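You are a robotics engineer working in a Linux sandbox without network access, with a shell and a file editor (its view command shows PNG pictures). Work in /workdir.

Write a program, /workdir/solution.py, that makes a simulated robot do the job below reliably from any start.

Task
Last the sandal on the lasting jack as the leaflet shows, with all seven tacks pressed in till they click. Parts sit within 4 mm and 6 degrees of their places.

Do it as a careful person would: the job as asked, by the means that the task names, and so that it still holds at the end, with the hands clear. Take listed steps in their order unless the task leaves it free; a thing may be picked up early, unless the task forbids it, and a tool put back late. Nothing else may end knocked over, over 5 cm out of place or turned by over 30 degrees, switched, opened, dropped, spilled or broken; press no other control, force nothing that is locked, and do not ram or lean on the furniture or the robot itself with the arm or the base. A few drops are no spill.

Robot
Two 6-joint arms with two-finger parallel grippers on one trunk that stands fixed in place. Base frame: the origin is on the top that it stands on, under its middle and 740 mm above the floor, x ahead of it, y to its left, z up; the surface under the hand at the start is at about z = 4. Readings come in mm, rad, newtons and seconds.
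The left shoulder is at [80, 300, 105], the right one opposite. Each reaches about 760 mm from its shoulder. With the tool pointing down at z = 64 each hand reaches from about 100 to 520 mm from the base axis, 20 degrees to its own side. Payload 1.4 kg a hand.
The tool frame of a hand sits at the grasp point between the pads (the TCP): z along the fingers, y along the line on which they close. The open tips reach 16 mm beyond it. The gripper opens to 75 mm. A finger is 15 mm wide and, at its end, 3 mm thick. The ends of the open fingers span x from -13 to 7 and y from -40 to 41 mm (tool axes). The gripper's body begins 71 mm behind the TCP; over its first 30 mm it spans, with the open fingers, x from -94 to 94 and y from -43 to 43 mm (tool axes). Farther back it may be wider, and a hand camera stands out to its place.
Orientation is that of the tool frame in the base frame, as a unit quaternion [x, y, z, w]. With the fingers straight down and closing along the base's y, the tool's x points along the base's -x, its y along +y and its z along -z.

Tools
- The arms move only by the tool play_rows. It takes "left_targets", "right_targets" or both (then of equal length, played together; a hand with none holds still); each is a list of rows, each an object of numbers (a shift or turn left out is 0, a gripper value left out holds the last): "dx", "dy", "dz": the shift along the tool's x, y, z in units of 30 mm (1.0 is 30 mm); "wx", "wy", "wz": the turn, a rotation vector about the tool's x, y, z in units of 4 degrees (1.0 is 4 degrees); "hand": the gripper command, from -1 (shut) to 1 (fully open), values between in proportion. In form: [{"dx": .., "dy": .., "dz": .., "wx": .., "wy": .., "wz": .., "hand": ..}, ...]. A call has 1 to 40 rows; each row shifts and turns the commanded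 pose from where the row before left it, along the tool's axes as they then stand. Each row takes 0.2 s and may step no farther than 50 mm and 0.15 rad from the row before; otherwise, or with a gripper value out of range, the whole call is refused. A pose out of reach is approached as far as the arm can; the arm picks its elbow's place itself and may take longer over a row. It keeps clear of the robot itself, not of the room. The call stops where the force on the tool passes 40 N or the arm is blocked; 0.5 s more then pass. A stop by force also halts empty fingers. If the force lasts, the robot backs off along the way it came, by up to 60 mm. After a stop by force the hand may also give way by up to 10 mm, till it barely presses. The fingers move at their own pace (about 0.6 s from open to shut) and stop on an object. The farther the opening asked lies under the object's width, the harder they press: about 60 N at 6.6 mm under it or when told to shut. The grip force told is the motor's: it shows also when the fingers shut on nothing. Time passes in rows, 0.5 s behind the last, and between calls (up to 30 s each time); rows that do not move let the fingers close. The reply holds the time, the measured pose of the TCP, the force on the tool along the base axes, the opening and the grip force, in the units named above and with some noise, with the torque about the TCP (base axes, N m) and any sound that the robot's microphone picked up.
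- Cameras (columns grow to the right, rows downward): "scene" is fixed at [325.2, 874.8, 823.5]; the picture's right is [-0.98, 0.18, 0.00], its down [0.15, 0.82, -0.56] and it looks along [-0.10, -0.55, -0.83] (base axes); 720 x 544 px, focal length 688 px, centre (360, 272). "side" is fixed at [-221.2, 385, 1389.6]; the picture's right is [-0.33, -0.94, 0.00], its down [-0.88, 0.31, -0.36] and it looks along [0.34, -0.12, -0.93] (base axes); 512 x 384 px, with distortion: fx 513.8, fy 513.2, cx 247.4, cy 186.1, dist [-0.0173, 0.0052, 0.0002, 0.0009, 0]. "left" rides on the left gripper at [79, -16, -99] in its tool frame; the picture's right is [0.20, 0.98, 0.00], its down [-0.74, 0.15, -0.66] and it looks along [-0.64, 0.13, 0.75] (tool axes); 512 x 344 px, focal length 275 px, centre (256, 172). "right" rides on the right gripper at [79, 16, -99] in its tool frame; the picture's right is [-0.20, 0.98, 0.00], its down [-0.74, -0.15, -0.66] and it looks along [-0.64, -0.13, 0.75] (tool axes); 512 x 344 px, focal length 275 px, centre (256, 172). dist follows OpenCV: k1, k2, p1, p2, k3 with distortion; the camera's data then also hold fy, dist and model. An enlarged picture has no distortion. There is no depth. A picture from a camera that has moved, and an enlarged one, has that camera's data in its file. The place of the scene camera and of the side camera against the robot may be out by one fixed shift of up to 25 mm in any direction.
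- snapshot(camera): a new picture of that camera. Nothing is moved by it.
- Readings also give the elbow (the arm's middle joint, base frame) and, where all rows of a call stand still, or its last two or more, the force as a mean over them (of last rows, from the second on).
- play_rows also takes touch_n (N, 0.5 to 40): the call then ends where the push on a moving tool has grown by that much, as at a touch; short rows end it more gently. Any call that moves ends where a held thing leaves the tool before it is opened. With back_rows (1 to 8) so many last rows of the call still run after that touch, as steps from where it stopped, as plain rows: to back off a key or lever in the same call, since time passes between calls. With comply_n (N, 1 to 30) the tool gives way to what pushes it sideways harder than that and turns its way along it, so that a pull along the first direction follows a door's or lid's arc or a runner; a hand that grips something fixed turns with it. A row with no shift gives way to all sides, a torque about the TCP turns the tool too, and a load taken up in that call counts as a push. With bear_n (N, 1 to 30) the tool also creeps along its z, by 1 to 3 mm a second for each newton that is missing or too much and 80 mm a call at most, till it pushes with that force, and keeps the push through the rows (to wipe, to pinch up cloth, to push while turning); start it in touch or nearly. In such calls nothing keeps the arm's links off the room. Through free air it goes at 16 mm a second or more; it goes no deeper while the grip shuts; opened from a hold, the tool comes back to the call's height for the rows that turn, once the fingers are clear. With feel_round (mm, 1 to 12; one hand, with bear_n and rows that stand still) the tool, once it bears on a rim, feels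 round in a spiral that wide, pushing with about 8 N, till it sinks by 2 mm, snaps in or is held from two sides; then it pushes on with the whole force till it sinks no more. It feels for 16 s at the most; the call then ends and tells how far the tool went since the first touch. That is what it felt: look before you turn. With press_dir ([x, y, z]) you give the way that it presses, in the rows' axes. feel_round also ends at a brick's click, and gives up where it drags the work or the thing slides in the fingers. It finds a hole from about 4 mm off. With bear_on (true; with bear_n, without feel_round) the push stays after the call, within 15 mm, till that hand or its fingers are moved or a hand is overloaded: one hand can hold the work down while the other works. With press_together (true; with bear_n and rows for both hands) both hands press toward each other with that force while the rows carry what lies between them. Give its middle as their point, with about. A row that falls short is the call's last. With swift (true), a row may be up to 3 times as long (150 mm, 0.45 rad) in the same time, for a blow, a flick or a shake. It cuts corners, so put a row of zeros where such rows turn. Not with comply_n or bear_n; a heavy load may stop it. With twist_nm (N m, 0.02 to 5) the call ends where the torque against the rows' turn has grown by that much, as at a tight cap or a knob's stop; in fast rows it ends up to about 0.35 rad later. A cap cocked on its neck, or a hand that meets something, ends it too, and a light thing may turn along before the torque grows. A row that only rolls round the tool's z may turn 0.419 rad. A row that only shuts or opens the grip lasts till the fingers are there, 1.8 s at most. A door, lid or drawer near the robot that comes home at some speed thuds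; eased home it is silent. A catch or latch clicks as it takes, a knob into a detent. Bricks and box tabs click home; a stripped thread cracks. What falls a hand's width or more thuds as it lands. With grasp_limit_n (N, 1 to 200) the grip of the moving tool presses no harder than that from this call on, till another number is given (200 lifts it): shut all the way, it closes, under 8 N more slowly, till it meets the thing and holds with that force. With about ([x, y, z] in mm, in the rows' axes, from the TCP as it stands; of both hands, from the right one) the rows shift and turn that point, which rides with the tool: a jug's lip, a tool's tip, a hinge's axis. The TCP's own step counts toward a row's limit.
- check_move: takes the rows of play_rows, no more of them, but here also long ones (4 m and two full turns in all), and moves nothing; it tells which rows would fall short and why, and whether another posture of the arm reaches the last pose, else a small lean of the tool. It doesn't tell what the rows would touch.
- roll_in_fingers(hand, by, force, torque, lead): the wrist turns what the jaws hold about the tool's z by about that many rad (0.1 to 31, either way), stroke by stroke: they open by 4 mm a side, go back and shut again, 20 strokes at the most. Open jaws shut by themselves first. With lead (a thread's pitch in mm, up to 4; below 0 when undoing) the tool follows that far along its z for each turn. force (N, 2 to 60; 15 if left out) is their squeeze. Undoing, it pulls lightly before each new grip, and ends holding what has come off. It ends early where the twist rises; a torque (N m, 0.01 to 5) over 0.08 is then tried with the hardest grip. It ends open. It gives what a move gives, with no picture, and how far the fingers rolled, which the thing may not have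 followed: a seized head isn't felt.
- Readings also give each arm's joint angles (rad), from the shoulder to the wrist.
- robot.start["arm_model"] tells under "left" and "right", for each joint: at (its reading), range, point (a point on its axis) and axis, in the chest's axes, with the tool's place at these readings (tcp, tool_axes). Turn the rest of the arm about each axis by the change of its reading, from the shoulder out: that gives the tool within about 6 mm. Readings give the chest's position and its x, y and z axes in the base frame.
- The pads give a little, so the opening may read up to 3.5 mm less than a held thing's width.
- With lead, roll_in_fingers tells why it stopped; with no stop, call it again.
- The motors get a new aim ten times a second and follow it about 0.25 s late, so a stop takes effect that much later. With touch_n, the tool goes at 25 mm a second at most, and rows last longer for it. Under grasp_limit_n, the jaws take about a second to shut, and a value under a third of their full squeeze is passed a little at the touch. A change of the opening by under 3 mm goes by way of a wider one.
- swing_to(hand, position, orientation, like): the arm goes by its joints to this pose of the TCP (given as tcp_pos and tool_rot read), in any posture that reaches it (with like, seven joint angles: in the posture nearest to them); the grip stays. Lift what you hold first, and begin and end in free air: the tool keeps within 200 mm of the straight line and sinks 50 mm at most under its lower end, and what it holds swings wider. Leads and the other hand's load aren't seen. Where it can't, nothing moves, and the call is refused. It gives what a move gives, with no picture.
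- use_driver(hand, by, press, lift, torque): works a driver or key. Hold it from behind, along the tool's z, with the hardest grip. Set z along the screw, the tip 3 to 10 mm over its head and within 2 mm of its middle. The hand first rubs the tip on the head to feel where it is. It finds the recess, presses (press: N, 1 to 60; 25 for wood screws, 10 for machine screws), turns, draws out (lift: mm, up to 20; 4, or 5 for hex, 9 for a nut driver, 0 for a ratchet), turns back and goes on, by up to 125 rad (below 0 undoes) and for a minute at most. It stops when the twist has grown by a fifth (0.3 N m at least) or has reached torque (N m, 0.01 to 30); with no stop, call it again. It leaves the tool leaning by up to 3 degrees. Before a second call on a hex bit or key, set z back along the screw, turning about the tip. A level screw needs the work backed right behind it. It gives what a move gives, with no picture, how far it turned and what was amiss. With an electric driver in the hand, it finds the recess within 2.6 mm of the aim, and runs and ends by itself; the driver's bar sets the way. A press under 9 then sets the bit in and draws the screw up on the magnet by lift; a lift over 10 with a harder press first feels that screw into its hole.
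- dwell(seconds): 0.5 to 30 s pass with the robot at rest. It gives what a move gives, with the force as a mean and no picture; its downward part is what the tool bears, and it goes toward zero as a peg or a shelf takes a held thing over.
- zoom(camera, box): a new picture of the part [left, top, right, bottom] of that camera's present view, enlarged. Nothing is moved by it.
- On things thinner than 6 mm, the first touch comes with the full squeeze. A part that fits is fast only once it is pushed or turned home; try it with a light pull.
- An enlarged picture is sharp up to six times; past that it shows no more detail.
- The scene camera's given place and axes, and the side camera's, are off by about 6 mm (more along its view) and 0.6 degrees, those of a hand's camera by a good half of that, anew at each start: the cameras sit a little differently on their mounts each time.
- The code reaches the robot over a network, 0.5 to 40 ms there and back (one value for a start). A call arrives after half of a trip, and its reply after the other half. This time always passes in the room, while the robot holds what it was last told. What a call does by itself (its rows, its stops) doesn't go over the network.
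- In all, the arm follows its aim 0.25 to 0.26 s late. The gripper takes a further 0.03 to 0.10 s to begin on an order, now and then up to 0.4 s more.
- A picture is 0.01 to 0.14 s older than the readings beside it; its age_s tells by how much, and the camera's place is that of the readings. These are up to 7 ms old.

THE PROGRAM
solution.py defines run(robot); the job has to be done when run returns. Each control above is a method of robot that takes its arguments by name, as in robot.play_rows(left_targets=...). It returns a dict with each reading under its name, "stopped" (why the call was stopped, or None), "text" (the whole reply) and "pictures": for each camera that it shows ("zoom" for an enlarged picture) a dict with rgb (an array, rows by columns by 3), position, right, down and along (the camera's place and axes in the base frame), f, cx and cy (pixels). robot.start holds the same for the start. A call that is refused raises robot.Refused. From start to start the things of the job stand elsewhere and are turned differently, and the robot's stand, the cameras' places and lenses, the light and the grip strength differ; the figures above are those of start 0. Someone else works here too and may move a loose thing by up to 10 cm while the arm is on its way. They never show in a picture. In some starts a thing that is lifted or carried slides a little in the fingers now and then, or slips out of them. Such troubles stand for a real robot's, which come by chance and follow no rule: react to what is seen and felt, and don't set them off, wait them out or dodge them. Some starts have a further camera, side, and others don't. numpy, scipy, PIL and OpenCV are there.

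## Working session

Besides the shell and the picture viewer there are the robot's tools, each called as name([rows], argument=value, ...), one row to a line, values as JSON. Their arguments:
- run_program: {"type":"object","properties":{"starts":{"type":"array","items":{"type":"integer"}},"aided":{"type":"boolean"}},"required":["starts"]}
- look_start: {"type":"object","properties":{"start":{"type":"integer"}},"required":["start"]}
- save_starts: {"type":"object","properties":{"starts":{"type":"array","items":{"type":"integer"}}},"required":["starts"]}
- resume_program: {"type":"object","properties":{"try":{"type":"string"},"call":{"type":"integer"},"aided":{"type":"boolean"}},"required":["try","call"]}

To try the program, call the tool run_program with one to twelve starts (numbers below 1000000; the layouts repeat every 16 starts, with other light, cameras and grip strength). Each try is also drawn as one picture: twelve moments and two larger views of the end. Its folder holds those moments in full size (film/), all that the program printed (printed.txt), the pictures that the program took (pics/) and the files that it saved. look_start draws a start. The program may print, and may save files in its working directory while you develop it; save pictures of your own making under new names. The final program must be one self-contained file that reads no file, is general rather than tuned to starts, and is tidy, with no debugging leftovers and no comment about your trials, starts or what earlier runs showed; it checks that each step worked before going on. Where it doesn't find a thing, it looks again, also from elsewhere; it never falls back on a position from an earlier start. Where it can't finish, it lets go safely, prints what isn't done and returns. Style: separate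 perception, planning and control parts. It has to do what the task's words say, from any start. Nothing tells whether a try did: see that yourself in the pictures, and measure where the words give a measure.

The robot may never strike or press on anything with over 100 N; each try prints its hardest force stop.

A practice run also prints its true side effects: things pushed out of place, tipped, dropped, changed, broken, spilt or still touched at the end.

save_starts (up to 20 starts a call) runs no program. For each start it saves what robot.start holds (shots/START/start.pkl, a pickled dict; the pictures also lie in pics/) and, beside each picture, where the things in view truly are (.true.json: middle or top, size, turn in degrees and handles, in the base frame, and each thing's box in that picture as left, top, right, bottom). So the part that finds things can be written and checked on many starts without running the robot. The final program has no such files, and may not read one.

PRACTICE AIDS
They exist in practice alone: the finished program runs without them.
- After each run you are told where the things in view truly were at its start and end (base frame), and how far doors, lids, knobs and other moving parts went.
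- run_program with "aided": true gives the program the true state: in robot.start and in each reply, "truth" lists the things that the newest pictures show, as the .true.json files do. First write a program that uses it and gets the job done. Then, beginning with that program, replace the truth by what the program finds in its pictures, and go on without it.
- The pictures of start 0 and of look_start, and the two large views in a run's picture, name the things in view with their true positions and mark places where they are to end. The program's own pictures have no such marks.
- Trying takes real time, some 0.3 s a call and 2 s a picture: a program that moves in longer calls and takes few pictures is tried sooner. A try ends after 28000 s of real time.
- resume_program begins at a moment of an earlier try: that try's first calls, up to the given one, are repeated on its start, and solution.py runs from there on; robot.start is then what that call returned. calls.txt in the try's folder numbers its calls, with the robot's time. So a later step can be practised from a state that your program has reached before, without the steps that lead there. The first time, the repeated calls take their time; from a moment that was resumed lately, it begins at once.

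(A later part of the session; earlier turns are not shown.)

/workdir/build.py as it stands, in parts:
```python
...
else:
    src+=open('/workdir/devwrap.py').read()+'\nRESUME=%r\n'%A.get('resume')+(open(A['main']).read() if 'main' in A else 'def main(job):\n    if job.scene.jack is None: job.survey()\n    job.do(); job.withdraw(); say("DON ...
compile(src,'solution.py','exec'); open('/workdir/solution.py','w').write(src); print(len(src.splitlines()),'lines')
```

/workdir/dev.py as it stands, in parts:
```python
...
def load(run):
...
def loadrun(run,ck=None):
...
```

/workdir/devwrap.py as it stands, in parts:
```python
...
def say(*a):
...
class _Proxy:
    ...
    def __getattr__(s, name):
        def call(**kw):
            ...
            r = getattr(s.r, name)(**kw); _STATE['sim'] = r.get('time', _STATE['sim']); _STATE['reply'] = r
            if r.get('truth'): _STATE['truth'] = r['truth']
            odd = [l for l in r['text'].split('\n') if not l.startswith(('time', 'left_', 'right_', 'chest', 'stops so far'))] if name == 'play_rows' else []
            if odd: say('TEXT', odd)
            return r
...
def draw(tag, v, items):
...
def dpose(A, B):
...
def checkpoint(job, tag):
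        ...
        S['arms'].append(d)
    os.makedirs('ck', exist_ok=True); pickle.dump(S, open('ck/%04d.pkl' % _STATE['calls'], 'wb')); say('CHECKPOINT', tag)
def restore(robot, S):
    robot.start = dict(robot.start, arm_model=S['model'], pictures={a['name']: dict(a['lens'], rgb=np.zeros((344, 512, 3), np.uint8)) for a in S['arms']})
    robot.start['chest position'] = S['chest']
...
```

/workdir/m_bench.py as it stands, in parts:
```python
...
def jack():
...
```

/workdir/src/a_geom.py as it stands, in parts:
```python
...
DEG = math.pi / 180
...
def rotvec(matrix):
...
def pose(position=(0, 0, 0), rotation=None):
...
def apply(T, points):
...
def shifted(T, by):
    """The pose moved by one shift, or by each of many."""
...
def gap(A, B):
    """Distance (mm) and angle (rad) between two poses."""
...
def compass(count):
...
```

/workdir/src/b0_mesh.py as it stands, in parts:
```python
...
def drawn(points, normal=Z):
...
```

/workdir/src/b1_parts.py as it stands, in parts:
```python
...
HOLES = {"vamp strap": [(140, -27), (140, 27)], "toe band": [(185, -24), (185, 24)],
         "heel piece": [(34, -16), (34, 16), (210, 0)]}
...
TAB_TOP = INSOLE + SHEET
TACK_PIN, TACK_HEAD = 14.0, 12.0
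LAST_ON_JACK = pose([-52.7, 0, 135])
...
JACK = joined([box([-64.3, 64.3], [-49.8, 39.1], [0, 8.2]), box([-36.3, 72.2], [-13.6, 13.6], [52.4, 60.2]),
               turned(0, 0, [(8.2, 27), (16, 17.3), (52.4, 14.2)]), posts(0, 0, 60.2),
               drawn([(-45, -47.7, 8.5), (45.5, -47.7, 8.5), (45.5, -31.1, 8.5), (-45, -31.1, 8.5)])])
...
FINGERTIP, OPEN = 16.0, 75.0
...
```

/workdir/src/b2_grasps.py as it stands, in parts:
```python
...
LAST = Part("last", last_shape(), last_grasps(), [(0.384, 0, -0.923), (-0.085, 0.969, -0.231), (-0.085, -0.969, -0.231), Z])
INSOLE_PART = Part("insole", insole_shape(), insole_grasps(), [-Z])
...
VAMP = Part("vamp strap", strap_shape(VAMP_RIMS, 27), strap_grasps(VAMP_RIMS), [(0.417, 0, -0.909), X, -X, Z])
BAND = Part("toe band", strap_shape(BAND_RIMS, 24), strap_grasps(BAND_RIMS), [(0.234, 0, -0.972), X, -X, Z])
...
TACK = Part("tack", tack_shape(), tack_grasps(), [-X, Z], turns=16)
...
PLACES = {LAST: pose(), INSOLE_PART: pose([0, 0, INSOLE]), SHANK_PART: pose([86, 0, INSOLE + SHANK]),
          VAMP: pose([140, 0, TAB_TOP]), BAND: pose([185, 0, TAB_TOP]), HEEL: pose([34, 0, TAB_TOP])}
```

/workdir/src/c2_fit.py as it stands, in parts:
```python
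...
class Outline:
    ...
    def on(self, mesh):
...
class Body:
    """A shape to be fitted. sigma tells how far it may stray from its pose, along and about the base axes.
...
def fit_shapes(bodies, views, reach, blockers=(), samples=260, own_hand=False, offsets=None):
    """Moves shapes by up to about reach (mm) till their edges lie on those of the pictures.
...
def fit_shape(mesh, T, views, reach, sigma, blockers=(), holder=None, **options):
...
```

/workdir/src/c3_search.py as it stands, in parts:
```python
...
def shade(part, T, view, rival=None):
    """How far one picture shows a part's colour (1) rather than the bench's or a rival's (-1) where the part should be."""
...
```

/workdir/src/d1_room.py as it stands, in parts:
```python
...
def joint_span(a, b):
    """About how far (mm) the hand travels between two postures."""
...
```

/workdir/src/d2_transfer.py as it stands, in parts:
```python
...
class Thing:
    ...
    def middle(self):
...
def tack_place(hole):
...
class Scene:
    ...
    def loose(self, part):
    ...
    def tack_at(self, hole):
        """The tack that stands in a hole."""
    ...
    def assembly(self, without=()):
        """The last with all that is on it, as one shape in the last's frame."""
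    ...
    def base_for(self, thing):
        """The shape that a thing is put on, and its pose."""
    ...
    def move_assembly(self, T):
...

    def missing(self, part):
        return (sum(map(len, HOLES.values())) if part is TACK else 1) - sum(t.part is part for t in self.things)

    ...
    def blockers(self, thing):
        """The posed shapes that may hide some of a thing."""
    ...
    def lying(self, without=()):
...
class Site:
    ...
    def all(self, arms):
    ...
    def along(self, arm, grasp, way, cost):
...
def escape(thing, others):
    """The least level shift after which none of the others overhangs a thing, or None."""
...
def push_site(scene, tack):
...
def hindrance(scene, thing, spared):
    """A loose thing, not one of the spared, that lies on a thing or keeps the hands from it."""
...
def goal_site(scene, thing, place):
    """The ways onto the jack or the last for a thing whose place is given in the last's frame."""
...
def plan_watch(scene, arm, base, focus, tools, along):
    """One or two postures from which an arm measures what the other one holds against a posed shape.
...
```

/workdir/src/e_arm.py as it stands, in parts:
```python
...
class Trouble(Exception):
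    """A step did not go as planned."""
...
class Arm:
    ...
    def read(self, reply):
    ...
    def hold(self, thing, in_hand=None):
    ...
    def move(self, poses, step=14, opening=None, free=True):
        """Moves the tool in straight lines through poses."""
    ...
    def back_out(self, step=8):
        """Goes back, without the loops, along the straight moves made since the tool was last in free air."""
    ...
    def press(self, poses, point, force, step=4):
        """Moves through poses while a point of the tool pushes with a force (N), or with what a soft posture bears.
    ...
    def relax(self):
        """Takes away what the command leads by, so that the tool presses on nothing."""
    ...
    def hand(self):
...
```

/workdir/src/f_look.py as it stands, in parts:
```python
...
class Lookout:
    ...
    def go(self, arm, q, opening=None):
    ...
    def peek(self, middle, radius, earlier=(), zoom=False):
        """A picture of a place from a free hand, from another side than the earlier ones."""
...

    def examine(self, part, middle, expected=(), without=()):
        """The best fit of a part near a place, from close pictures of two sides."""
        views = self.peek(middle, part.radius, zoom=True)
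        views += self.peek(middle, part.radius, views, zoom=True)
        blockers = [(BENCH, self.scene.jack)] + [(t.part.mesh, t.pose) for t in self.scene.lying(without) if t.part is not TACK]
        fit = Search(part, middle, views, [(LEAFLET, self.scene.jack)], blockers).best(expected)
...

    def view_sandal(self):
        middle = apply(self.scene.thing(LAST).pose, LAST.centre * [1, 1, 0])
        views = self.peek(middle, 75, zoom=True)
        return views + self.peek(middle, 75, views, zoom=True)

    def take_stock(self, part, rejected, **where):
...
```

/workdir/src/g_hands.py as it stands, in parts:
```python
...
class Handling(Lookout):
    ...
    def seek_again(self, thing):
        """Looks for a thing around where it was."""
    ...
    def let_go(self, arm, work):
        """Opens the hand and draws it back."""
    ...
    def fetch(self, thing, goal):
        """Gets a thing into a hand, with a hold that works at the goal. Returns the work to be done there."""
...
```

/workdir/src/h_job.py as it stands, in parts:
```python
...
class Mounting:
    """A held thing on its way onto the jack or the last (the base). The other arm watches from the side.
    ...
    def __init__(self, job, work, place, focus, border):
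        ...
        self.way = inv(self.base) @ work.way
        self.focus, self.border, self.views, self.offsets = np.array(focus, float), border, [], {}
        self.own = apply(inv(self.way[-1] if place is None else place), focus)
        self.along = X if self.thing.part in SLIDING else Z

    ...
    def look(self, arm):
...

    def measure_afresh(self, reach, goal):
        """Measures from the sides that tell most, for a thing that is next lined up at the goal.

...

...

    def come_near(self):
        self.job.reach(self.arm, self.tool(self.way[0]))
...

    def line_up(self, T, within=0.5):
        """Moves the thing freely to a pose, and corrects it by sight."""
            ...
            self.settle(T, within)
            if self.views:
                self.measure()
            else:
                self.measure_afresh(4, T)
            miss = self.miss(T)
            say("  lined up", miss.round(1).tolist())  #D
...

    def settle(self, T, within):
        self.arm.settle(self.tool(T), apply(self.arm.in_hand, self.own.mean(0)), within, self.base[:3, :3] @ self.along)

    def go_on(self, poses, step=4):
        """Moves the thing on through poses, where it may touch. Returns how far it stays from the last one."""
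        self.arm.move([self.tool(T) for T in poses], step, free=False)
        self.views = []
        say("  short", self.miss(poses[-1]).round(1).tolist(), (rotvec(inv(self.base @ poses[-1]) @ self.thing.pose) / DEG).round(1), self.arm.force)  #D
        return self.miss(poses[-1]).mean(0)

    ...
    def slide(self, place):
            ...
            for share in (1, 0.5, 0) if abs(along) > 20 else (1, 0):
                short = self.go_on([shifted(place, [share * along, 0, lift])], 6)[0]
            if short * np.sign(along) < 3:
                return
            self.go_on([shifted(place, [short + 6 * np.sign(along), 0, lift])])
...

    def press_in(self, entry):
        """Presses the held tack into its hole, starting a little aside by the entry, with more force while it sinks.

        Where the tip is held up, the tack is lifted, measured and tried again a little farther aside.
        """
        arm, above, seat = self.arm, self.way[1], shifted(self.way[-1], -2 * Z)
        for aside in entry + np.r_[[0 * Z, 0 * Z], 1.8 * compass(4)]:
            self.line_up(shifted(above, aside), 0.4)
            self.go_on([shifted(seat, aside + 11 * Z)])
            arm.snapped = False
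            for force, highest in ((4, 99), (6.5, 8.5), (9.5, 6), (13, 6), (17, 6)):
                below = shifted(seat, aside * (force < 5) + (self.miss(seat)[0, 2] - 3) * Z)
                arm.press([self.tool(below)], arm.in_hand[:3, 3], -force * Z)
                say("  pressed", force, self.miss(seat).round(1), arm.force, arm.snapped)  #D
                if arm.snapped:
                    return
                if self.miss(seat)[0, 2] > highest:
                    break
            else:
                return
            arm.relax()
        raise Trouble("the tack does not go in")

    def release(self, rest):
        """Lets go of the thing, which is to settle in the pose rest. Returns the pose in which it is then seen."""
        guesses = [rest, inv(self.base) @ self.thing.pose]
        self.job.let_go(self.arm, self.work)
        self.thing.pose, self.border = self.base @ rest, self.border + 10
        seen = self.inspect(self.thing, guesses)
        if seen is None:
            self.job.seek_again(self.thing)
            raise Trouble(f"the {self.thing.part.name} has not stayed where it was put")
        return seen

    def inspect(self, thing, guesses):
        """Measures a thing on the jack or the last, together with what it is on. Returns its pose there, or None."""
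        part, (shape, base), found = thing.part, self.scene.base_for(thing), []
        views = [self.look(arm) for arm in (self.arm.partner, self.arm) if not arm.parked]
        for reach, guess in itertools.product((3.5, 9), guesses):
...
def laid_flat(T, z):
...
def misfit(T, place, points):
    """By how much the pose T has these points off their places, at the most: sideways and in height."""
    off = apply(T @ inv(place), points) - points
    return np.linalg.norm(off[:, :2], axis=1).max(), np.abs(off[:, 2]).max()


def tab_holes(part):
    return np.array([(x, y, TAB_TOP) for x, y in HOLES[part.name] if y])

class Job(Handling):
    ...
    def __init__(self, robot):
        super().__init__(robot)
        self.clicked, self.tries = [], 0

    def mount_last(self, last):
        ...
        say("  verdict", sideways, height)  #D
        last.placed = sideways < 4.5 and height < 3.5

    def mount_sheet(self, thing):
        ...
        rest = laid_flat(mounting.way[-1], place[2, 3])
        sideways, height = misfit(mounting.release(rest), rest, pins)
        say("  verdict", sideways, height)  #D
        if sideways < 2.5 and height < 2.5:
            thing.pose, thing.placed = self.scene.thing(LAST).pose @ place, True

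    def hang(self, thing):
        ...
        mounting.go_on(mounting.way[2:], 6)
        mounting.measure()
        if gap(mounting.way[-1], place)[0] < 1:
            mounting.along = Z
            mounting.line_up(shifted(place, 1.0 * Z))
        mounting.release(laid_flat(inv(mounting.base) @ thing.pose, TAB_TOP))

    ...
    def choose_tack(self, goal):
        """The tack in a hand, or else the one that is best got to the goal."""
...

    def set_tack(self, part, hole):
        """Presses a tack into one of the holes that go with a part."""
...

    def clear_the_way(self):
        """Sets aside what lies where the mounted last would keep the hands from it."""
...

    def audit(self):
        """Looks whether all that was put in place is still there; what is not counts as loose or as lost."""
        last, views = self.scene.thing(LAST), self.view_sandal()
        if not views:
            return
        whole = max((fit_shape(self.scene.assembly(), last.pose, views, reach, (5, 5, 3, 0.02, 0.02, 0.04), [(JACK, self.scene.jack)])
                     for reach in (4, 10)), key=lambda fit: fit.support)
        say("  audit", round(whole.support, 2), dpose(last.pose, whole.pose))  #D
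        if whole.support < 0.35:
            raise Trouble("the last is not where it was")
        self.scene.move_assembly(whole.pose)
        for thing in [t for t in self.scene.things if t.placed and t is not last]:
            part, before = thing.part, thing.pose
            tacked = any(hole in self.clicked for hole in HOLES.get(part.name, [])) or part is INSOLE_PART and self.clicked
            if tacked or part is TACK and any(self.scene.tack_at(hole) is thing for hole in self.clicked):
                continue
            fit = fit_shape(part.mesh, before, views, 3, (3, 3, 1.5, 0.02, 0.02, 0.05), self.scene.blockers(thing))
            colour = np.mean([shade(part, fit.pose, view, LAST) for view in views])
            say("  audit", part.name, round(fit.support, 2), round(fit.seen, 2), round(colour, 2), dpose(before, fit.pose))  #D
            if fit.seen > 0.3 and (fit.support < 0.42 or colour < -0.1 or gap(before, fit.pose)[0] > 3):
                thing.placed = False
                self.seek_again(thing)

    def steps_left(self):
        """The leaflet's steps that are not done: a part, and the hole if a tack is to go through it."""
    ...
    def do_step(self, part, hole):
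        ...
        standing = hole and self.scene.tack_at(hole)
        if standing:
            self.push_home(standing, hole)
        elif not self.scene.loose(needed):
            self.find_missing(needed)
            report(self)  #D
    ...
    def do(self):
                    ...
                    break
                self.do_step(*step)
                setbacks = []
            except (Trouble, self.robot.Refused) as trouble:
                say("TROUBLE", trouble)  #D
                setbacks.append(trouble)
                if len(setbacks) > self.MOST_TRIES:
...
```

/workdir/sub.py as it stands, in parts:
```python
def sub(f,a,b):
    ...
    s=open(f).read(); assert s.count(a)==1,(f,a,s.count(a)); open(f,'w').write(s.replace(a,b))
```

```bash
cd /workdir && cp src/h_job.py /tmp/h_job_old.py && python - <<'E'
from sub import sub
s=open('src/h_job.py').read()
def rep(a,b):
    global s
    assert s.count(a)==1,(s.count(a),a); s=s.replace(a,b)
def between(a,b,new):
    global s
    i=s.index(a); j=s.index(b,i); s=s[:i]+new+s[j:]
rep("""        self.focus, self.border, self.views, self.offsets = np.array(focus, float), border, [], {}
""","""        self.focus, self.border = np.array(focus, float), border
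        self.views, self.offsets, self.touched = [], {}, False
""")
between("    def measure_afresh(","    def come_near(",'''    def look_from_both(self):
        return [self.look(arm) for arm in (self.arm.partner, self.arm) if not arm.parked]

    def measure_afresh(self, reach, goal):
        """Measures from the sides that tell most, for a thing that is next lined up at the goal.

        These pictures are kept, since one side alone tells little of depth. After a touch they count for the base only.
        """
        watcher, self.views, self.touched = self.arm.partner, [], False
        tools = np.array([self.arm.pose, self.tool(goal), self.tool(self.way[-1])])
        focus = apply(self.base @ goal, self.own)
        for q in plan_watch(self.scene, watcher, (self.shape, self.base), focus, tools, self.base[:3, :3] @ self.along):
            if joint_span(q, watcher.q) > 1:
                offset = self.offsets.get(watcher.hand.stand, np.eye(4))
                self.job.go(watcher, q, OPEN)
                self.offsets[watcher.hand.stand] = offset
            self.views.append(self.look(watcher))
        self.views.append(self.look(self.arm))
        self.fit([], reach)

    def measure(self):
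        self.fit(self.look_from_both(), 3)

    def fit(self, fresh, reach):
        """Updates the poses of the base and of the thing in the fingers; they may be off by about reach (mm)."""
        arm, part, views, found = self.arm, self.thing.part, self.views + fresh, []
        for reach, slipped in ((reach, self.touched), (reach + 6, bool(fresh))):
            offsets, sigma = dict(self.offsets), (reach / 9 if slipped else 1) * np.array([4, 1.5, 4, 0.05, 0.15, 0.05])
            bodies = [Body(self.shape, self.base, (4, 4, 3, 0.012, 0.012, 0.03)),
                      Body(part.mesh, arm.in_hand, sigma, arm.name, self.views if slipped else ())]
            base, held = fit_shapes(bodies, views, reach, samples=450, offsets=offsets)
            say("  measured %d %.2f %.2f | %.2f %.2f" % (len(views), base.support, base.seen, held.support, held.seen), "base", (apply(inv(self.base) @ base.pose, self.focus) - self.focus).mean(0).round(1), (rotvec(inv(self.base) @ base.pose) / DEG).round(1), "held", (apply(held.pose, self.own) - apply(arm.in_hand, self.own)).mean(0).round(1), (rotvec(held.pose @ inv(arm.in_hand)) / DEG).round(1), base.slips.get(arm.partner.hand.stand))  #D
            for view in fresh or views:  #D
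                draw("m", view, [(self.shape, base.drawn[view]), (part.mesh, held.drawn[view])])  #D
            base.support *= self.scene.may_bear(part, base.pose)
            found.append((base.support + held.support - 0.1 * len(found), base, held, offsets))
            if min(base.support, held.support) > 0.6:
                break
        _, base, held, self.offsets = max(found, key=lambda fit: fit[0])
        if base.support < 0.45:
            raise Trouble(f"the place for the {part.name} is not where it was")
        if held.support < 0.45:
            raise Trouble(f"the {part.name} is not held as it should be")
        self.base = base.pose
        arm.hold(self.thing, held.pose)
        if part is not LAST:
            self.scene.move_assembly(base.pose)

''')
rep("""            if self.views:
                self.measure()
            else:
                self.measure_afresh(4, T)
""","""            if self.touched:
                self.measure_afresh(4, T)
            else:
                self.measure()
""")
rep("""    def settle(self, T, within):
        self.arm.settle(self.tool(T), apply(self.arm.in_hand, self.own.mean(0)), within, self.base[:3, :3] @ self.along)
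""","""    def settle(self, T, within, **options):
        point = apply(self.arm.in_hand, self.own.mean(0))
        self.arm.settle(self.tool(T), point, within, self.base[:3, :3] @ self.along, **options)
""")
rep("""        self.arm.move([self.tool(T) for T in poses], step, free=False)
        self.views = []
""","""        self.touched = True
        self.arm.move([self.tool(T) for T in poses], step, free=False)
""")
rep("""                short = self.go_on([shifted(place, [share * along, 0, lift])], 6)[0]
            if short * np.sign(along) < 3:
""","""                short, sideways, _ = self.go_on([shifted(place, [share * along, 0, lift])], 6)
                if abs(sideways) > 5:
                    raise Trouble(f"the {self.thing.part.name} is pushed aside")
            if short * np.sign(along) < 3:
""")
between("    def press_in(","# ====",'''    def press_in(self, entry):
        """Presses the held tack in. Its tip enters the tab's hole, which lies aside by the entry, and draws that along.

        Where the tip is held up, the tack is lifted, measured and tried again a little aside.
        """
        arm, seat = self.arm, shifted(self.way[-1], -2 * Z)
        for aside in np.r_[[0 * Z, 0 * Z], 1.8 * compass(4)]:
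            self.line_up(shifted(self.way[1], entry + aside), 0.4)
            height = 12.2 + self.go_on([shifted(seat, entry + aside + 12.2 * Z)])[2]
            self.settle(shifted(seat, aside + height * Z), 0.6, tries=3, free=False)
            arm.snapped, aim = False, aside + 9 * Z
            for force, highest in ((4, np.inf), (6.5, 8.5), (9.5, np.inf)):
                bend = arm.press([self.tool(shifted(seat, aim))], arm.in_hand[:3, 3], -force * Z)
                miss = self.miss(seat)[0]
                say("  pressed", force, miss.round(1), round(bend, 1), arm.force, arm.snapped)  #D
                if arm.snapped:
                    return
                if miss[2] + bend > highest:
                    break
                aim = miss - 3 * Z
            else:
                return
            arm.relax()
        raise Trouble("the tack does not go in")

    def release(self, rest):
        """Lets go of the thing, which is to settle in the pose rest. Returns the pose in which it is then seen."""
        guesses = [rest, inv(self.base) @ self.thing.pose]
        self.job.let_go(self.arm, self.work)
        self.thing.pose, self.border = self.base @ rest, self.border + 10
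        seen = self.scene.inspect(self.thing, guesses, self.views + self.look_from_both(), self.views, self.offsets)
        if seen is None:
            self.job.seek_again(self.thing)
            raise Trouble(f"the {self.thing.part.name} has not stayed where it was put")
        return seen


''')
rep('''    """By how much the pose T has these points off their places, at the most: sideways and in height."""
    off = apply(T @ inv(place), points) - points
    return np.linalg.norm(off[:, :2], axis=1).max(), np.abs(off[:, 2]).max()
''','''    """By how much the pose T has these points off their places, at the most: sideways and in height.

    Nothing can lie lower than its place, so half of that is put down to the measurement.
    """
    off = apply(T @ inv(place), points) - points
    return np.linalg.norm(off[:, :2], axis=1).max(), np.maximum(off[:, 2], -off[:, 2] / 2).max()
''')
rep("""        self.clicked, self.tries = [], 0
""","""        self.tries, self.pushes = 0, collections.Counter()
        self.heard, self.clicked = set(), set()     # the holes at which a tack has been heard to click, and is known to be home
""")
rep("last.placed = sideways < 4.5 and height < 3.5","last.placed = bool(sideways < 4.5 and height < 3.5)")
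rep("""        sideways, height = misfit(mounting.release(rest), rest, pins)
        say("  verdict", sideways, height)  #D
        if sideways < 2.5 and height < 2.5:
""","""        seen = mounting.release(rest)
        say("  verdict", misfit(seen, rest, pins), misfit(seen, rest, apply(rest, thing.part.corners)))  #D
        if max(misfit(seen, rest, pins)) < 2.5 and max(misfit(seen, rest, apply(rest, thing.part.corners))) < 6:
""")
rep("""        mounting.measure()
        if gap(mounting.way[-1], place)[0] < 1:
""","""        mounting.measure()
        if abs(mounting.miss(mounting.way[-1]).mean(0)[1]) > 6:
            raise Trouble(f"the {thing.part.name} is pushed aside")
        if gap(mounting.way[-1], place)[0] < 1:
""")
between("    def set_tack(","    def clear_the_way(",'''    def tab_offset(self, piece, hole, mounting):
        """By how much a hole of a strap or the heel piece lies aside of its place."""
        last = self.scene.thing(LAST)
        seen = self.scene.inspect(piece, [inv(last.pose) @ piece.pose], mounting.views, (), mounting.offsets)
        flat = laid_flat(inv(last.pose) @ piece.pose, TAB_TOP)
        off = (apply(flat @ inv(PLACES[piece.part]), [*hole, 0]) - [*hole, 0]) * [1, 1, 0]
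        say("  tab offset", off.round(1))  #D
        piece.pose, mounting.shape = last.pose @ flat, self.scene.assembly()
        if (seen is None or np.linalg.norm(off) > 3.5) and not self.tacked(piece):
            piece.placed = False
            raise Trouble(f"the {piece.part.name} has shifted")
        return off

    def tacked(self, thing):
        """Whether a thing is held by a tack that is home, or is one."""
        if thing.part is TACK:
            return any(self.scene.tack_at(hole) is thing for hole in self.clicked)
        return any(thing.part is INSOLE_PART or hole[1] and hole in HOLES.get(thing.part.name, []) for hole in self.clicked)

    def judge_tack(self, tack, hole, seen):
        """Notes whether a tack that is seen in this pose on the last stands in its hole, and whether it is home."""
        off = seen[:3, 3] - tack_place(hole)[:3, 3]
        say("  verdict", off.round(1), hole in self.heard)  #D
        tack.placed = bool(np.linalg.norm(off[:2]) < 3.5 and seen[2, 2] > 0.97)
        if tack.placed and off[2] < 1.3 + 0.5 * self.pushes[hole] and (hole in self.heard or self.pushes[hole] > 1):
            self.clicked.add(hole)
            tack.pose = self.scene.thing(LAST).pose @ tack_place(hole)

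    def set_tack(self, part, hole):
        """Presses a tack into one of the holes that go with a part. A tack that is stuck there is drawn out first."""
        place = tack_place(hole)
        tack = self.scene.tack_at(hole)
        if tack:
            tack.placed, self.pushes[hole] = False, 0
        goal = goal_site(self.scene, tack or self.scene.loose(TACK)[0], place)
        tack = tack or self.choose_tack(goal)
        work = self.fetch(tack, goal)
        checkpoint(self, "tack held")  #D
        mounting = Mounting(self, work, None, [apply(place, -TACK_PIN * Z)], 34)
        mounting.come_near()
        mounting.press_in(0.6 * self.tab_offset(self.scene.thing(part), hole, mounting) if hole[1] else 0 * Z)
        try:
            seen = mounting.release(shifted(mounting.way[-1], -0.5 * Z))
        finally:
            self.heard |= {hole} if work.arm.snapped else set()
        self.judge_tack(tack, hole, seen)

    def push_home(self, tack, hole):
        """Presses on a tack that stands in its hole with the shut fingertips."""
        tack.placed, last = True, self.scene.thing(LAST)
        work = next(iter(push_site(self.scene, tack).all(self.arms)), None)
        if work is None:
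            raise Trouble("no hand can press on the tack")
        arm, on_last = work.arm, inv(last.pose) @ work.way[-1] @ work.grasp.pose
        self.reach(arm, shifted(last.pose @ on_last, -30 * work.direction), 0)
        fit = fit_shape(self.scene.assembly(), last.pose, [arm.look(tack.middle[None], 45)], 6, (4, 4, 2, 0.01, 0.01, 0.02))
        if fit.support < 0.45:
            raise Trouble("the last is not where it was")
        self.scene.move_assembly(fit.pose)
        tool, point = last.pose @ on_last, apply(inv(work.grasp.pose), (TACK_HEAD + 3) * Z)
        arm.move([tool], 8)
        arm.settle(tool, point, 0.8)
        arm.snapped = False
        for force in (4, 9, 15, 22):
            arm.press([shifted(arm.pose, -5 * Z)], point, -force * Z)
            say("  pushed", force, (arm.pose[:3, 3] - tool[:3, 3]).round(1), arm.force, arm.snapped)  #D
            if arm.snapped:
                break
        arm.back_out()
        self.pushes[hole] += 1
        seen = tack_place(hole)
        if arm.snapped:
            self.heard.add(hole)
        else:
            seen = self.scene.inspect(tack, [inv(last.pose) @ tack.pose, seen], self.view_closely(tack.middle, 20))
        if seen is None:
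            tack.placed = False
            self.seek_again(tack)
        else:
            self.judge_tack(tack, hole, seen)

''')
between("    def audit(","    def steps_left(",'''    def audit(self):
        """Looks whether all that was put in place is still there; what is not counts as loose or as lost."""
        last, views = self.scene.thing(LAST), self.view_sandal()
        if not views:
            return
        seat = self.scene.jack @ LAST_ON_JACK
        fits = [fit_shape(self.scene.assembly(), T, views, reach, (5, 5, 3, 0.02, 0.02, 0.04), [(JACK, self.scene.jack)])
                for T, reach in ((last.pose, 4), (seat, 5), (seat, 10))]
        whole = max(fits, key=lambda fit: fit.support + self.scene.may_bear(INSOLE_PART, fit.pose))
        say("  audit", round(whole.support, 2), dpose(last.pose, whole.pose), dpose(seat, whole.pose))  #D
        self.scene.move_assembly(whole.pose if self.scene.may_bear(INSOLE_PART, whole.pose) else seat)
        for thing in [t for t in self.scene.things if t.placed and not self.tacked(t)]:
            part, before = thing.part, thing.pose
            fit = fit_shape(part.mesh, before, views, 3, (3, 3, 1.5, 0.02, 0.02, 0.05), self.scene.blockers(thing))
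            colour = np.mean([shade(part, fit.pose, view, LAST) for view in views])
            say("  audit", part.name, round(fit.support, 2), round(fit.seen, 2), round(colour, 2), dpose(before, fit.pose))  #D
            if thing is last:
                if max(fit.support, whole.support) < 0.3:
                    raise Trouble("the last is not where it was")
            elif fit.seen > 0.3 and (fit.support < 0.42 or colour < -0.1 or gap(before, fit.pose)[0] > 3):
                thing.placed = False
                self.seek_again(thing)

''')
rep("""        if standing:
            self.push_home(standing, hole)
        elif not self.scene.loose(needed):
""","""        if standing and self.pushes[hole] < 3:
            self.push_home(standing, hole)
        elif not (standing or self.scene.loose(needed)) or len(self.scene.lost) > self.sought:
""")
rep("""                self.do_step(*step)
                setbacks = []
""","""                self.do_step(*step)
                if not self.steps_left():
                    self.audit()
                setbacks = []
""")
open('src/h_job.py','w').write(s)
sub('d2_','''    def missing(self, part):''','''    def may_bear(self, part, T):
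        """Whether what a part is put on, the jack or the last on it, can have this pose."""
        return np.less(gap(T @ LAST_ON_JACK if part is LAST else T, self.jack @ LAST_ON_JACK), (11, 4.5 * DEG)).all()

    def inspect(self, thing, guesses, views, stale=(), offsets=()):
        """Measures a thing on the jack or the last, together with what it is on. Returns its pose there, or None."""
        part, (shape, base), found = thing.part, self.base_for(thing), []
        for reach, guess in itertools.product((3.5, 9), guesses):
            bodies = [Body(shape, base, (1.5, 1.5, 1, 0.01, 0.01, 0.02)),
                      Body(part.mesh, base @ guess, reach * np.array([0.8, 0.8, 0.8, 0.012, 0.012, 0.012]), None, stale)]
            under, fit = fit_shapes(bodies, views, reach, samples=450, offsets=dict(offsets))
            say("  inspected %.2f %.2f | %.2f %.2f" % (under.support, under.seen, fit.support, fit.seen), dpose(under.pose, fit.pose))  #D
            fit.support *= self.may_bear(part, under.pose)
            found.append((under.support + fit.support - 0.03 * len(found), under, fit))
            if min(under.support, fit.support) > 0.72:
                break
        _, under, fit = max(found, key=lambda fit: fit[0])
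        for view in [v for v in views if v not in stale]:  #D
            draw("i", view, [(shape, under.drawn[view]), (part.mesh, fit.drawn[view])])  #D
        if fit.support < 0.45:
            return None
        if part is not LAST:
            self.move_assembly(under.pose)
        thing.pose = fit.pose
        return inv(under.pose) @ fit.pose

    def missing(self, part):''')
sub('f_','''    def examine(self, part, middle, expected=(), without=()):
        """The best fit of a part near a place, from close pictures of two sides."""
        views = self.peek(middle, part.radius, zoom=True)
        views += self.peek(middle, part.radius, views, zoom=True)
''','''    def view_closely(self, middle, radius):
        """Enlarged pictures of a place from two sides."""
        views = self.peek(middle, radius, zoom=True)
        views += self.peek(middle, radius, views, zoom=True)
        if not views:
            raise Trouble("no hand is free to look")
        return views

    def examine(self, part, middle, expected=(), without=()):
        """The best fit of a part near a place."""
        views = self.view_closely(middle, part.radius)
''')
sub('f_','''        middle = apply(self.scene.thing(LAST).pose, LAST.centre * [1, 1, 0])
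        views = self.peek(middle, 75, zoom=True)
        return views + self.peek(middle, 75, views, zoom=True)
''','''        return self.view_closely(apply(self.scene.thing(LAST).pose, LAST.centre * [1, 1, 0]), 75)
''')
sub('h_','''        if not views:
            return
        seat = self''','''        seat = self''')
w=open('devwrap.py').read().replace("""'chest', 'stops so far'))]""","""'chest', 'stops so far')) and 'joints allow' not in l]"""); open('devwrap.py','w').write(w)
E
python build.py; grep -n "def say\|def draw" dev.py; sed -n '/^def shade/,/^def /p' src/c3_search.py | head -30
```

```text
3447 lines
103:def say(*a): print(*a)
105:def draw(*a): pass
def shade(part, T, view, rival=None):
    """How far one picture shows a part's colour (1) rather than the bench's or a rival's (-1) where the part should be."""
    points = apply(T, part.tinted)
    pixels = view.project(points)
    column, row = np.round(pixels[view.inside(pixels)]).astype(int).T
    clear = ~hand_mask(view)[row, column]
    return (likeness(view, part) - likeness(view, rival))[row, column][clear].sum() / (clear.sum() + 3)


def spun_like(T, other):
```

```bash
cd /workdir && ls runs/044_start20/ck | tr '\n' ' '; grep "CHECKPOINT\|STEP" runs/044_start20/log.txt | awk '$1>400' | cut -c1-70 | tr '\n' ';' | sed 's/ cpu *[0-9]*|//g; s/CHECKPOINT/CK/g'; cat > t_tack.py <<'E'
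from dev import *
def dpose(A,B):
    D=inv(A)@B; return '%s %s'%(np.round(D[:3,3],1),np.round(rotvec(D)/DEG,1))
import dev; dev.dpose=dpose
run='044_start20'
cks=sorted(int(f[:4]) for f in os.listdir(f'/workdir/runs/{run}/ck'))
for c,hole in ((438,(140,-27)),(498,(140,27)),(680,(185,24))):
    c0=max(k for k in cks if k<c-3)
    job,V=loadrun(run,'%04d'%min(k for k in cks if k>=c))
    sc=job.scene; last=sc.thing(LAST)
    tack=min((t for t in sc.things if t.part is TACK),key=lambda t:gap(t.pose,last.pose@tack_place(hole))[0])
    W=[v for v in V if c0<v.call<=c]; print(c,[(v.call,v.hand.name[0]) for v in W],(inv(last.pose)@tack.pose)[:3,3])
    old=W[:3] if W[1].hand.name==W[0].hand.name else W[:2]; fresh=W[-2:]
    P=last.pose.copy(); 
    for stale in (old,[]):
      for z in (1.5,0,3):
        sc.move_assembly(P); t0=time.time()
        seen=sc.inspect(tack,[shifted(tack_place(hole),z*Z)],stale+fresh,stale); 
    sc.move_assembly(P); tack.placed=False; sc.things.remove(tack)
    piece=sc.thing(VAMP if hole[0]==140 else BAND)
    seen=sc.inspect(piece,[inv(last.pose)@piece.pose],old)
    print('  piece off',(apply(laid_flat(seen,TAB_TOP)@inv(PLACES[piece.part]),[*hole,0])-[*hole,0]).round(1),time.time()-t0)
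E
python t_tack.py
```

```text
0039.pkl 0112.pkl 0150.pkl 0185.pkl 0197.pkl 0217.pkl 0226.pkl 0245.pkl 0257.pkl 0276.pkl 0298.pkl 0314.pkl 0338.pkl 0360.pkl 0405.pkl 0411.pkl 0438.pkl 0445.pkl 0471.pkl 0498.pkl 0528.pkl 0546.pkl 0572.pkl 0593.pkl 0629.pkl 0637.pkl 0662.pkl 0680.pkl 0685.pkl 0726.pkl 0746.pkl 0747.pkl 0788.pkl 0807.pkl 0832.pkl 0844.pkl 0868.pkl 0880.pkl 0908.pkl 0916.pkl 0939.pkl 0948.pkl 0975.pkl 0992.pkl 1017.pkl 1028.pkl 1053.pkl 1072.pkl 1090.pkl 1091.pkl  405  602s CK after step; 411  611s STEP vamp strap (140, -27) 2; 411  611s CK tack held; 438  641s CK after step; 438  641s STEP vamp strap (140, 27) 1; 445  661s CK after step; 449  668s STEP vamp strap (140, 27) 2; 471  684s CK tack held; 498  716s CK after step; 498  716s STEP toe band None 1; 528  766s CK toe band held; 546  786s CK after step; 546  786s STEP toe band None 2; 572  816s CK after step; 572  816s STEP toe band (185, -24) 1; 593  840s CK tack held; 629  883s CK after step; 629  883s STEP toe band (185, -24) 2; 637  901s CK after step; 637  901s STEP toe band (185, 24) 1; 662  945s CK tack held; 680  977s CK after step; 680  977s STEP heel piece None 1; 685  981s CK after step; 689  988s STEP heel piece None 2; 726 1035s CK heel piece held; 746 1063s CK after step; 746 1063s STEP heel piece (34, -16) 1; 747 1072s CK after step; 751 1082s STEP heel piece (34, -16) 2; 788 1126s CK tack held; 807 1153s CK after step; 821 1183s STEP heel piece (34, -16) 3; 832 1199s CK tack held; 844 1222s CK after step; 858 1250s STEP heel piece (34, -16) 4; 868 1267s CK tack held; 880 1291s CK after step; 895 1327s STEP heel piece (34, -16) 5; 908 1348s CK tack held; 916 1367s CK after step; 930 1395s STEP heel piece (34, -16) 6; 939 1409s CK tack held; 948 1428s CK after step; 962 1456s STEP heel piece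 (34, -16) 7; 975 1476s CK tack held; 992 1503s CK after step;1006 1530s STEP heel piece (34, -16) 8;1017 1545s CK tack held;1028 1567s CK after step;1042 1593s STEP heel piece (34, -16) 9;1053 1607s CK tack held;1072 1637s CK after step;1090 1671s CK gave up;1091 1674s CK end;438 [(415, 'r'), (416, 'l'), (423, 'r'), (424, 'l'), (427, 'r'), (428, 'l'), (437, 'r'), (438, 'l')] [140.  -27.    4.2]
  inspected 0.73 2.36 | 0.89 1.27 [140.5 -25.9   6.6] [-0.6  1.2 -3.3]
  inspected 0.73 2.35 | 0.90 1.27 [140.4 -25.9   6.5] [-0.6  1.6 -3. ]
  inspected 0.73 2.36 | 0.89 1.30 [140.5 -25.9   6.6] [-0.7  1.1 -3.1]
  inspected 0.77 1.53 | 0.90 1.31 [140.2 -26.4   6.8] [ 0.6 -0.3 -2.3]
  inspected 0.77 1.53 | 0.89 1.32 [140.2 -26.4   6.7] [ 0.4 -0.2 -2.3]
  inspected 0.77 1.53 | 0.90 1.31 [140.2 -26.4   6.8] [ 0.6 -0.3 -2. ]
  inspected 0.74 0.64 | 0.93 0.82 [140.4  -0.4   4.4] [ 0.1 -0.2 -0. ]
  piece off [ 0.4 -0.4  0. ] 0.36863112449645996
498 [(475, 'r'), (477, 'r'), (478, 'l'), (487, 'r'), (488, 'l'), (490, 'r'), (491, 'l')] [140.   27.    4.2]
  inspected 0.52 1.90 | 0.41 1.10 [142.6  26.2   5.8] [ 3.8 -4.5  0.3]
  inspected 0.51 1.90 | 0.56 0.91 [142.9  23.9   2.9] [ 1.5 -2.3  0.2]
  inspected 0.52 1.89 | 0.39 1.14 [142.6  24.9   5.7] [-0.3 -3.6  0.5]
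  inspected 0.52 1.89 | 0.57 1.19 [142.9  23.1   5.9] [-3.5 -5.8  1.4]
  inspected 0.52 1.89 | 0.41 1.13 [142.3  26.6   5.7] [ 5.  -3.2  0.4]
  inspected 0.52 1.89 | 0.55 1.20 [142.8  22.9   6. ] [-4.7 -5.5  1.2]
  inspected 0.60 0.72 | 0.42 1.13 [142.4  26.    6. ] [ 4.2 -2.5 -0.7]
  inspected 0.58 0.71 | 0.57 0.94 [143.3  23.4   3.1] [-0.3 -2.6 -5. ]
  inspected 0.59 0.72 | 0.40 1.15 [142.8  25.1   6. ] [ 0.9 -3.7  0.3]
  inspected 0.59 0.71 | 0.57 1.21 [143.   22.9   6.1] [-4.5 -5.3  0.2]
  inspected 0.60 0.72 | 0.42 1.14 [142.4  26.4   6. ] [ 4.7 -2.4 -0.9]
  inspected 0.58 0.71 | 0.56 1.22 [143.  23.   6.] [-4.4 -5.4 -0.5]
  inspected 0.57 0.80 | 0.91 1.44 [139.8  -1.7   5. ] [ 0.6 -0.6 -0.1]
  inspected 0.62 0.83 | 0.86 1.47 [140.   -1.2   4.7] [ 0.3 -0.1 -0.4]
  piece off [-0.1 -1.7  0. ] 0.9294979572296143
680 [(665, 'l'), (667, 'l'), (668, 'r'), (672, 'l'), (673, 'r')] [185.   24.    4.2]
  inspected 0.61 1.27 | 0.49 1.28 [183.6  24.3  12.7] [-0.3  1.2  0.5]
  inspected 0.61 1.29 | 0.44 1.32 [183.3  24.4  13.8] [ 1.2  3.1 -2.3]
  inspected 0.61 1.28 | 0.49 1.29 [183.8  24.   12.5] [-2.8 -0.   0.2]
  inspected 0.61 1.28 | 0.48 1.28 [183.7  23.7  13.2] [-2.9 -0.5  1.9]
  inspected 0.61 1.28 | 0.45 1.29 [183.6  23.9  13.2] [-2.   0.7  1.7]
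  inspected 0.60 1.28 | 0.92 1.34 [185.4  24.   20.7] [0.5 1.1 0.2]
  inspected 0.66 0.38 | 0.48 1.25 [183.3  24.6  11.7] [-1.2  0.1  0.3]
  inspected 0.64 0.39 | 0.42 1.28 [183.5  24.5  14.8] [ 4.5  2.  -1.9]
  inspected 0.63 0.40 | 0.47 1.25 [183.4  24.4  11.6] [-1.2  0.6  1.3]
  inspected 0.63 0.39 | 0.44 1.29 [182.9  24.3  12.5] [-1.9  1.6 -1. ]
  inspected 0.64 0.40 | 0.48 1.28 [183.3  24.6  12. ] [-0.5  0.3  0.7]
  inspected 0.67 0.39 | 0.91 1.31 [185.1  24.1  19.9] [ 1.1  0.5 -1.4]
  inspected 0.60 0.65 | 0.91 1.21 [185.4  -0.2   4.2] [-0.3 -0.6  0. ]
  inspected 0.55 0.66 | 0.85 1.10 [185.4  -0.4   3.6] [-0.7 -1.9  0.2]
  piece off [ 0.4 -0.2  0. ] 1.2952494621276855
```

```bash
cd /workdir && head -c 700 shots/2/pics/000_scene.true.json; echo; cat t_hard.py; cat > /tmp/t_esc.py <<'E'
from dev import *
import dev
job,V=loadrun('044_start22',sorted(os.listdir('runs/044_start22/ck'))[0][:4])
sc=job.scene
for t in sc.things:
    t0=time.time(); e=escape(t,[o for o in sc.lying([t]) if o.light]); h=hindrance(sc,t,[t])
    print(t.part.name,t.middle.round(),e,h and h.part.name,round(time.time()-t0,1))
E
python - < /tmp/t_esc.py
```

```text
{"time_s": 0.0, "things": [{"name": "flat-soled last", "centre": [423.0, 127.0, 56.0], "size": [226.0, 78.0, 82.0], "yaw": -90.0, "tilt": 0, "foot_top_z": [15.0, 97.0], "box": [210, 218, 320, 315]}, {"name": "punched insole", "centre": [413.0, -143.0, 15.0], "size": [226.0, 78.0, 2.0], "yaw": -90.0, "tilt": 0, "foot_top_z": [14.0, 17.0], "box": [333, 175, 427, 244]}, {"name": "short shank", "centre": [499.0, -163.0, 1.0], "size": [64.0, 16.0, 2.0], "yaw": -156.0, "tilt": 0, "foot_top_z": [0.0, 2.0], "box": [338, 180, 371, 194]}, {"name": "pink vamp strap", "centre": [367.0, 88.0, 17.0], "size": [24.0, 85.0, 54.0], "yaw": 22.0, "tilt":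 78, "foot_top_z": [-6.0, 41.0], "box": [305, 267, 325, 30
from devscene import *
for n in map(int,sys.argv[1:]):
    job=ideal(n); s=job.scene
    for t in s.things:
        now=pick_site(s,t).least_cost(s.arms)
        if now>4:
            L=later_of(s,t); then=pick_site(L,t).least_cost(s.arms)
            B=copy.copy(s); B.things=[t]; bare=pick_site(B,t).least_cost(s.arms)
            if then>4: print(n,t.part.name[:4],t.middle.round(),apply(inv(s.jack),t.middle).round(),'ax',t.pose[:3,2].round(1),'%.1f %.1f %.1f'%(now,then,bare),why(B,t) if bare>20 else '',flush=True)
last [417. 138.  56.] [0. 0. 0.] None 0.9
insole [ 412. -130.   14.] [0. 0. 0.] None 0.0
heel piece [117. 206.  16.] [0. 0. 0.] None 0.2
toe band [247. -87.  13.] [-12.99  -7.5    0.  ] None 0.1
vamp strap [ 293. -107.   13.] [3.  5.2 0. ] toe band 0.1
shank [329.  -9.   0.] [0. 0. 0.] None 0.8
tack [111. 119.   5.] [0. 0. 0.] None 0.0
tack [342. 124.   6.] [0. 0. 0.] None 0.0
tack [ 84. -77.   4.] [-5.2  3.   0. ] tack 1.1
tack [169.  65.   5.] [0. 0. 0.] None 0.0
tack [253. 323.   5.] [0. 0. 0.] None 0.0
tack [ 95. -79.  23.] [0. 0. 0.] None 0.0
tack [487.  43.   5.] [0. 0. 0.] last 2.1
```

```bash
cd /workdir && python - <<'E'
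w=open('devwrap.py').read()
w=w.replace("""            if r.get('truth'): _STATE['truth'] = r['truth']
""","""            if r.get('truth'):
                _STATE['truth'] = r['truth']
""")
w=w.replace("""say('CHECKPOINT', tag)""","""say('CHECKPOINT', tag)
    tr = _STATE.get('truth') or []; tr = tr.get('things', []) if isinstance(tr, dict) else tr
    if tr and tag == 'after step': say('TRUE', ' '.join('%s(%d %d %d %d/%d)' % (t['name'].split()[-1][:4], *t['centre'], t.get('yaw', 0), t.get('tilt', 0)) for t in tr if 'centre' in t and 85 < t['centre'][2] < 170 and abs(t['centre'][0] - job.scene.jack[0, 3]) < 70 and 'leaflet' not in t['name']))""")
open('devwrap.py','w').write(w)
E
python build.py; python - <<'E'
import json; print([t['name'] for t in json.load(open('/workdir/shots/2/pics/000_scene.true.json'))['things']])
E
```

```text
3450 lines
['flat-soled last', 'punched insole', 'short shank', 'pink vamp strap', 'glitter toe band', 'gold heel piece', 'lasting tack', 'lasting tack', 'lasting tack', 'lasting tack', 'lasting tack', 'lasting tack', 'lasting tack', 'jewel stud', 'bent shank', 'tall silver strap']
```

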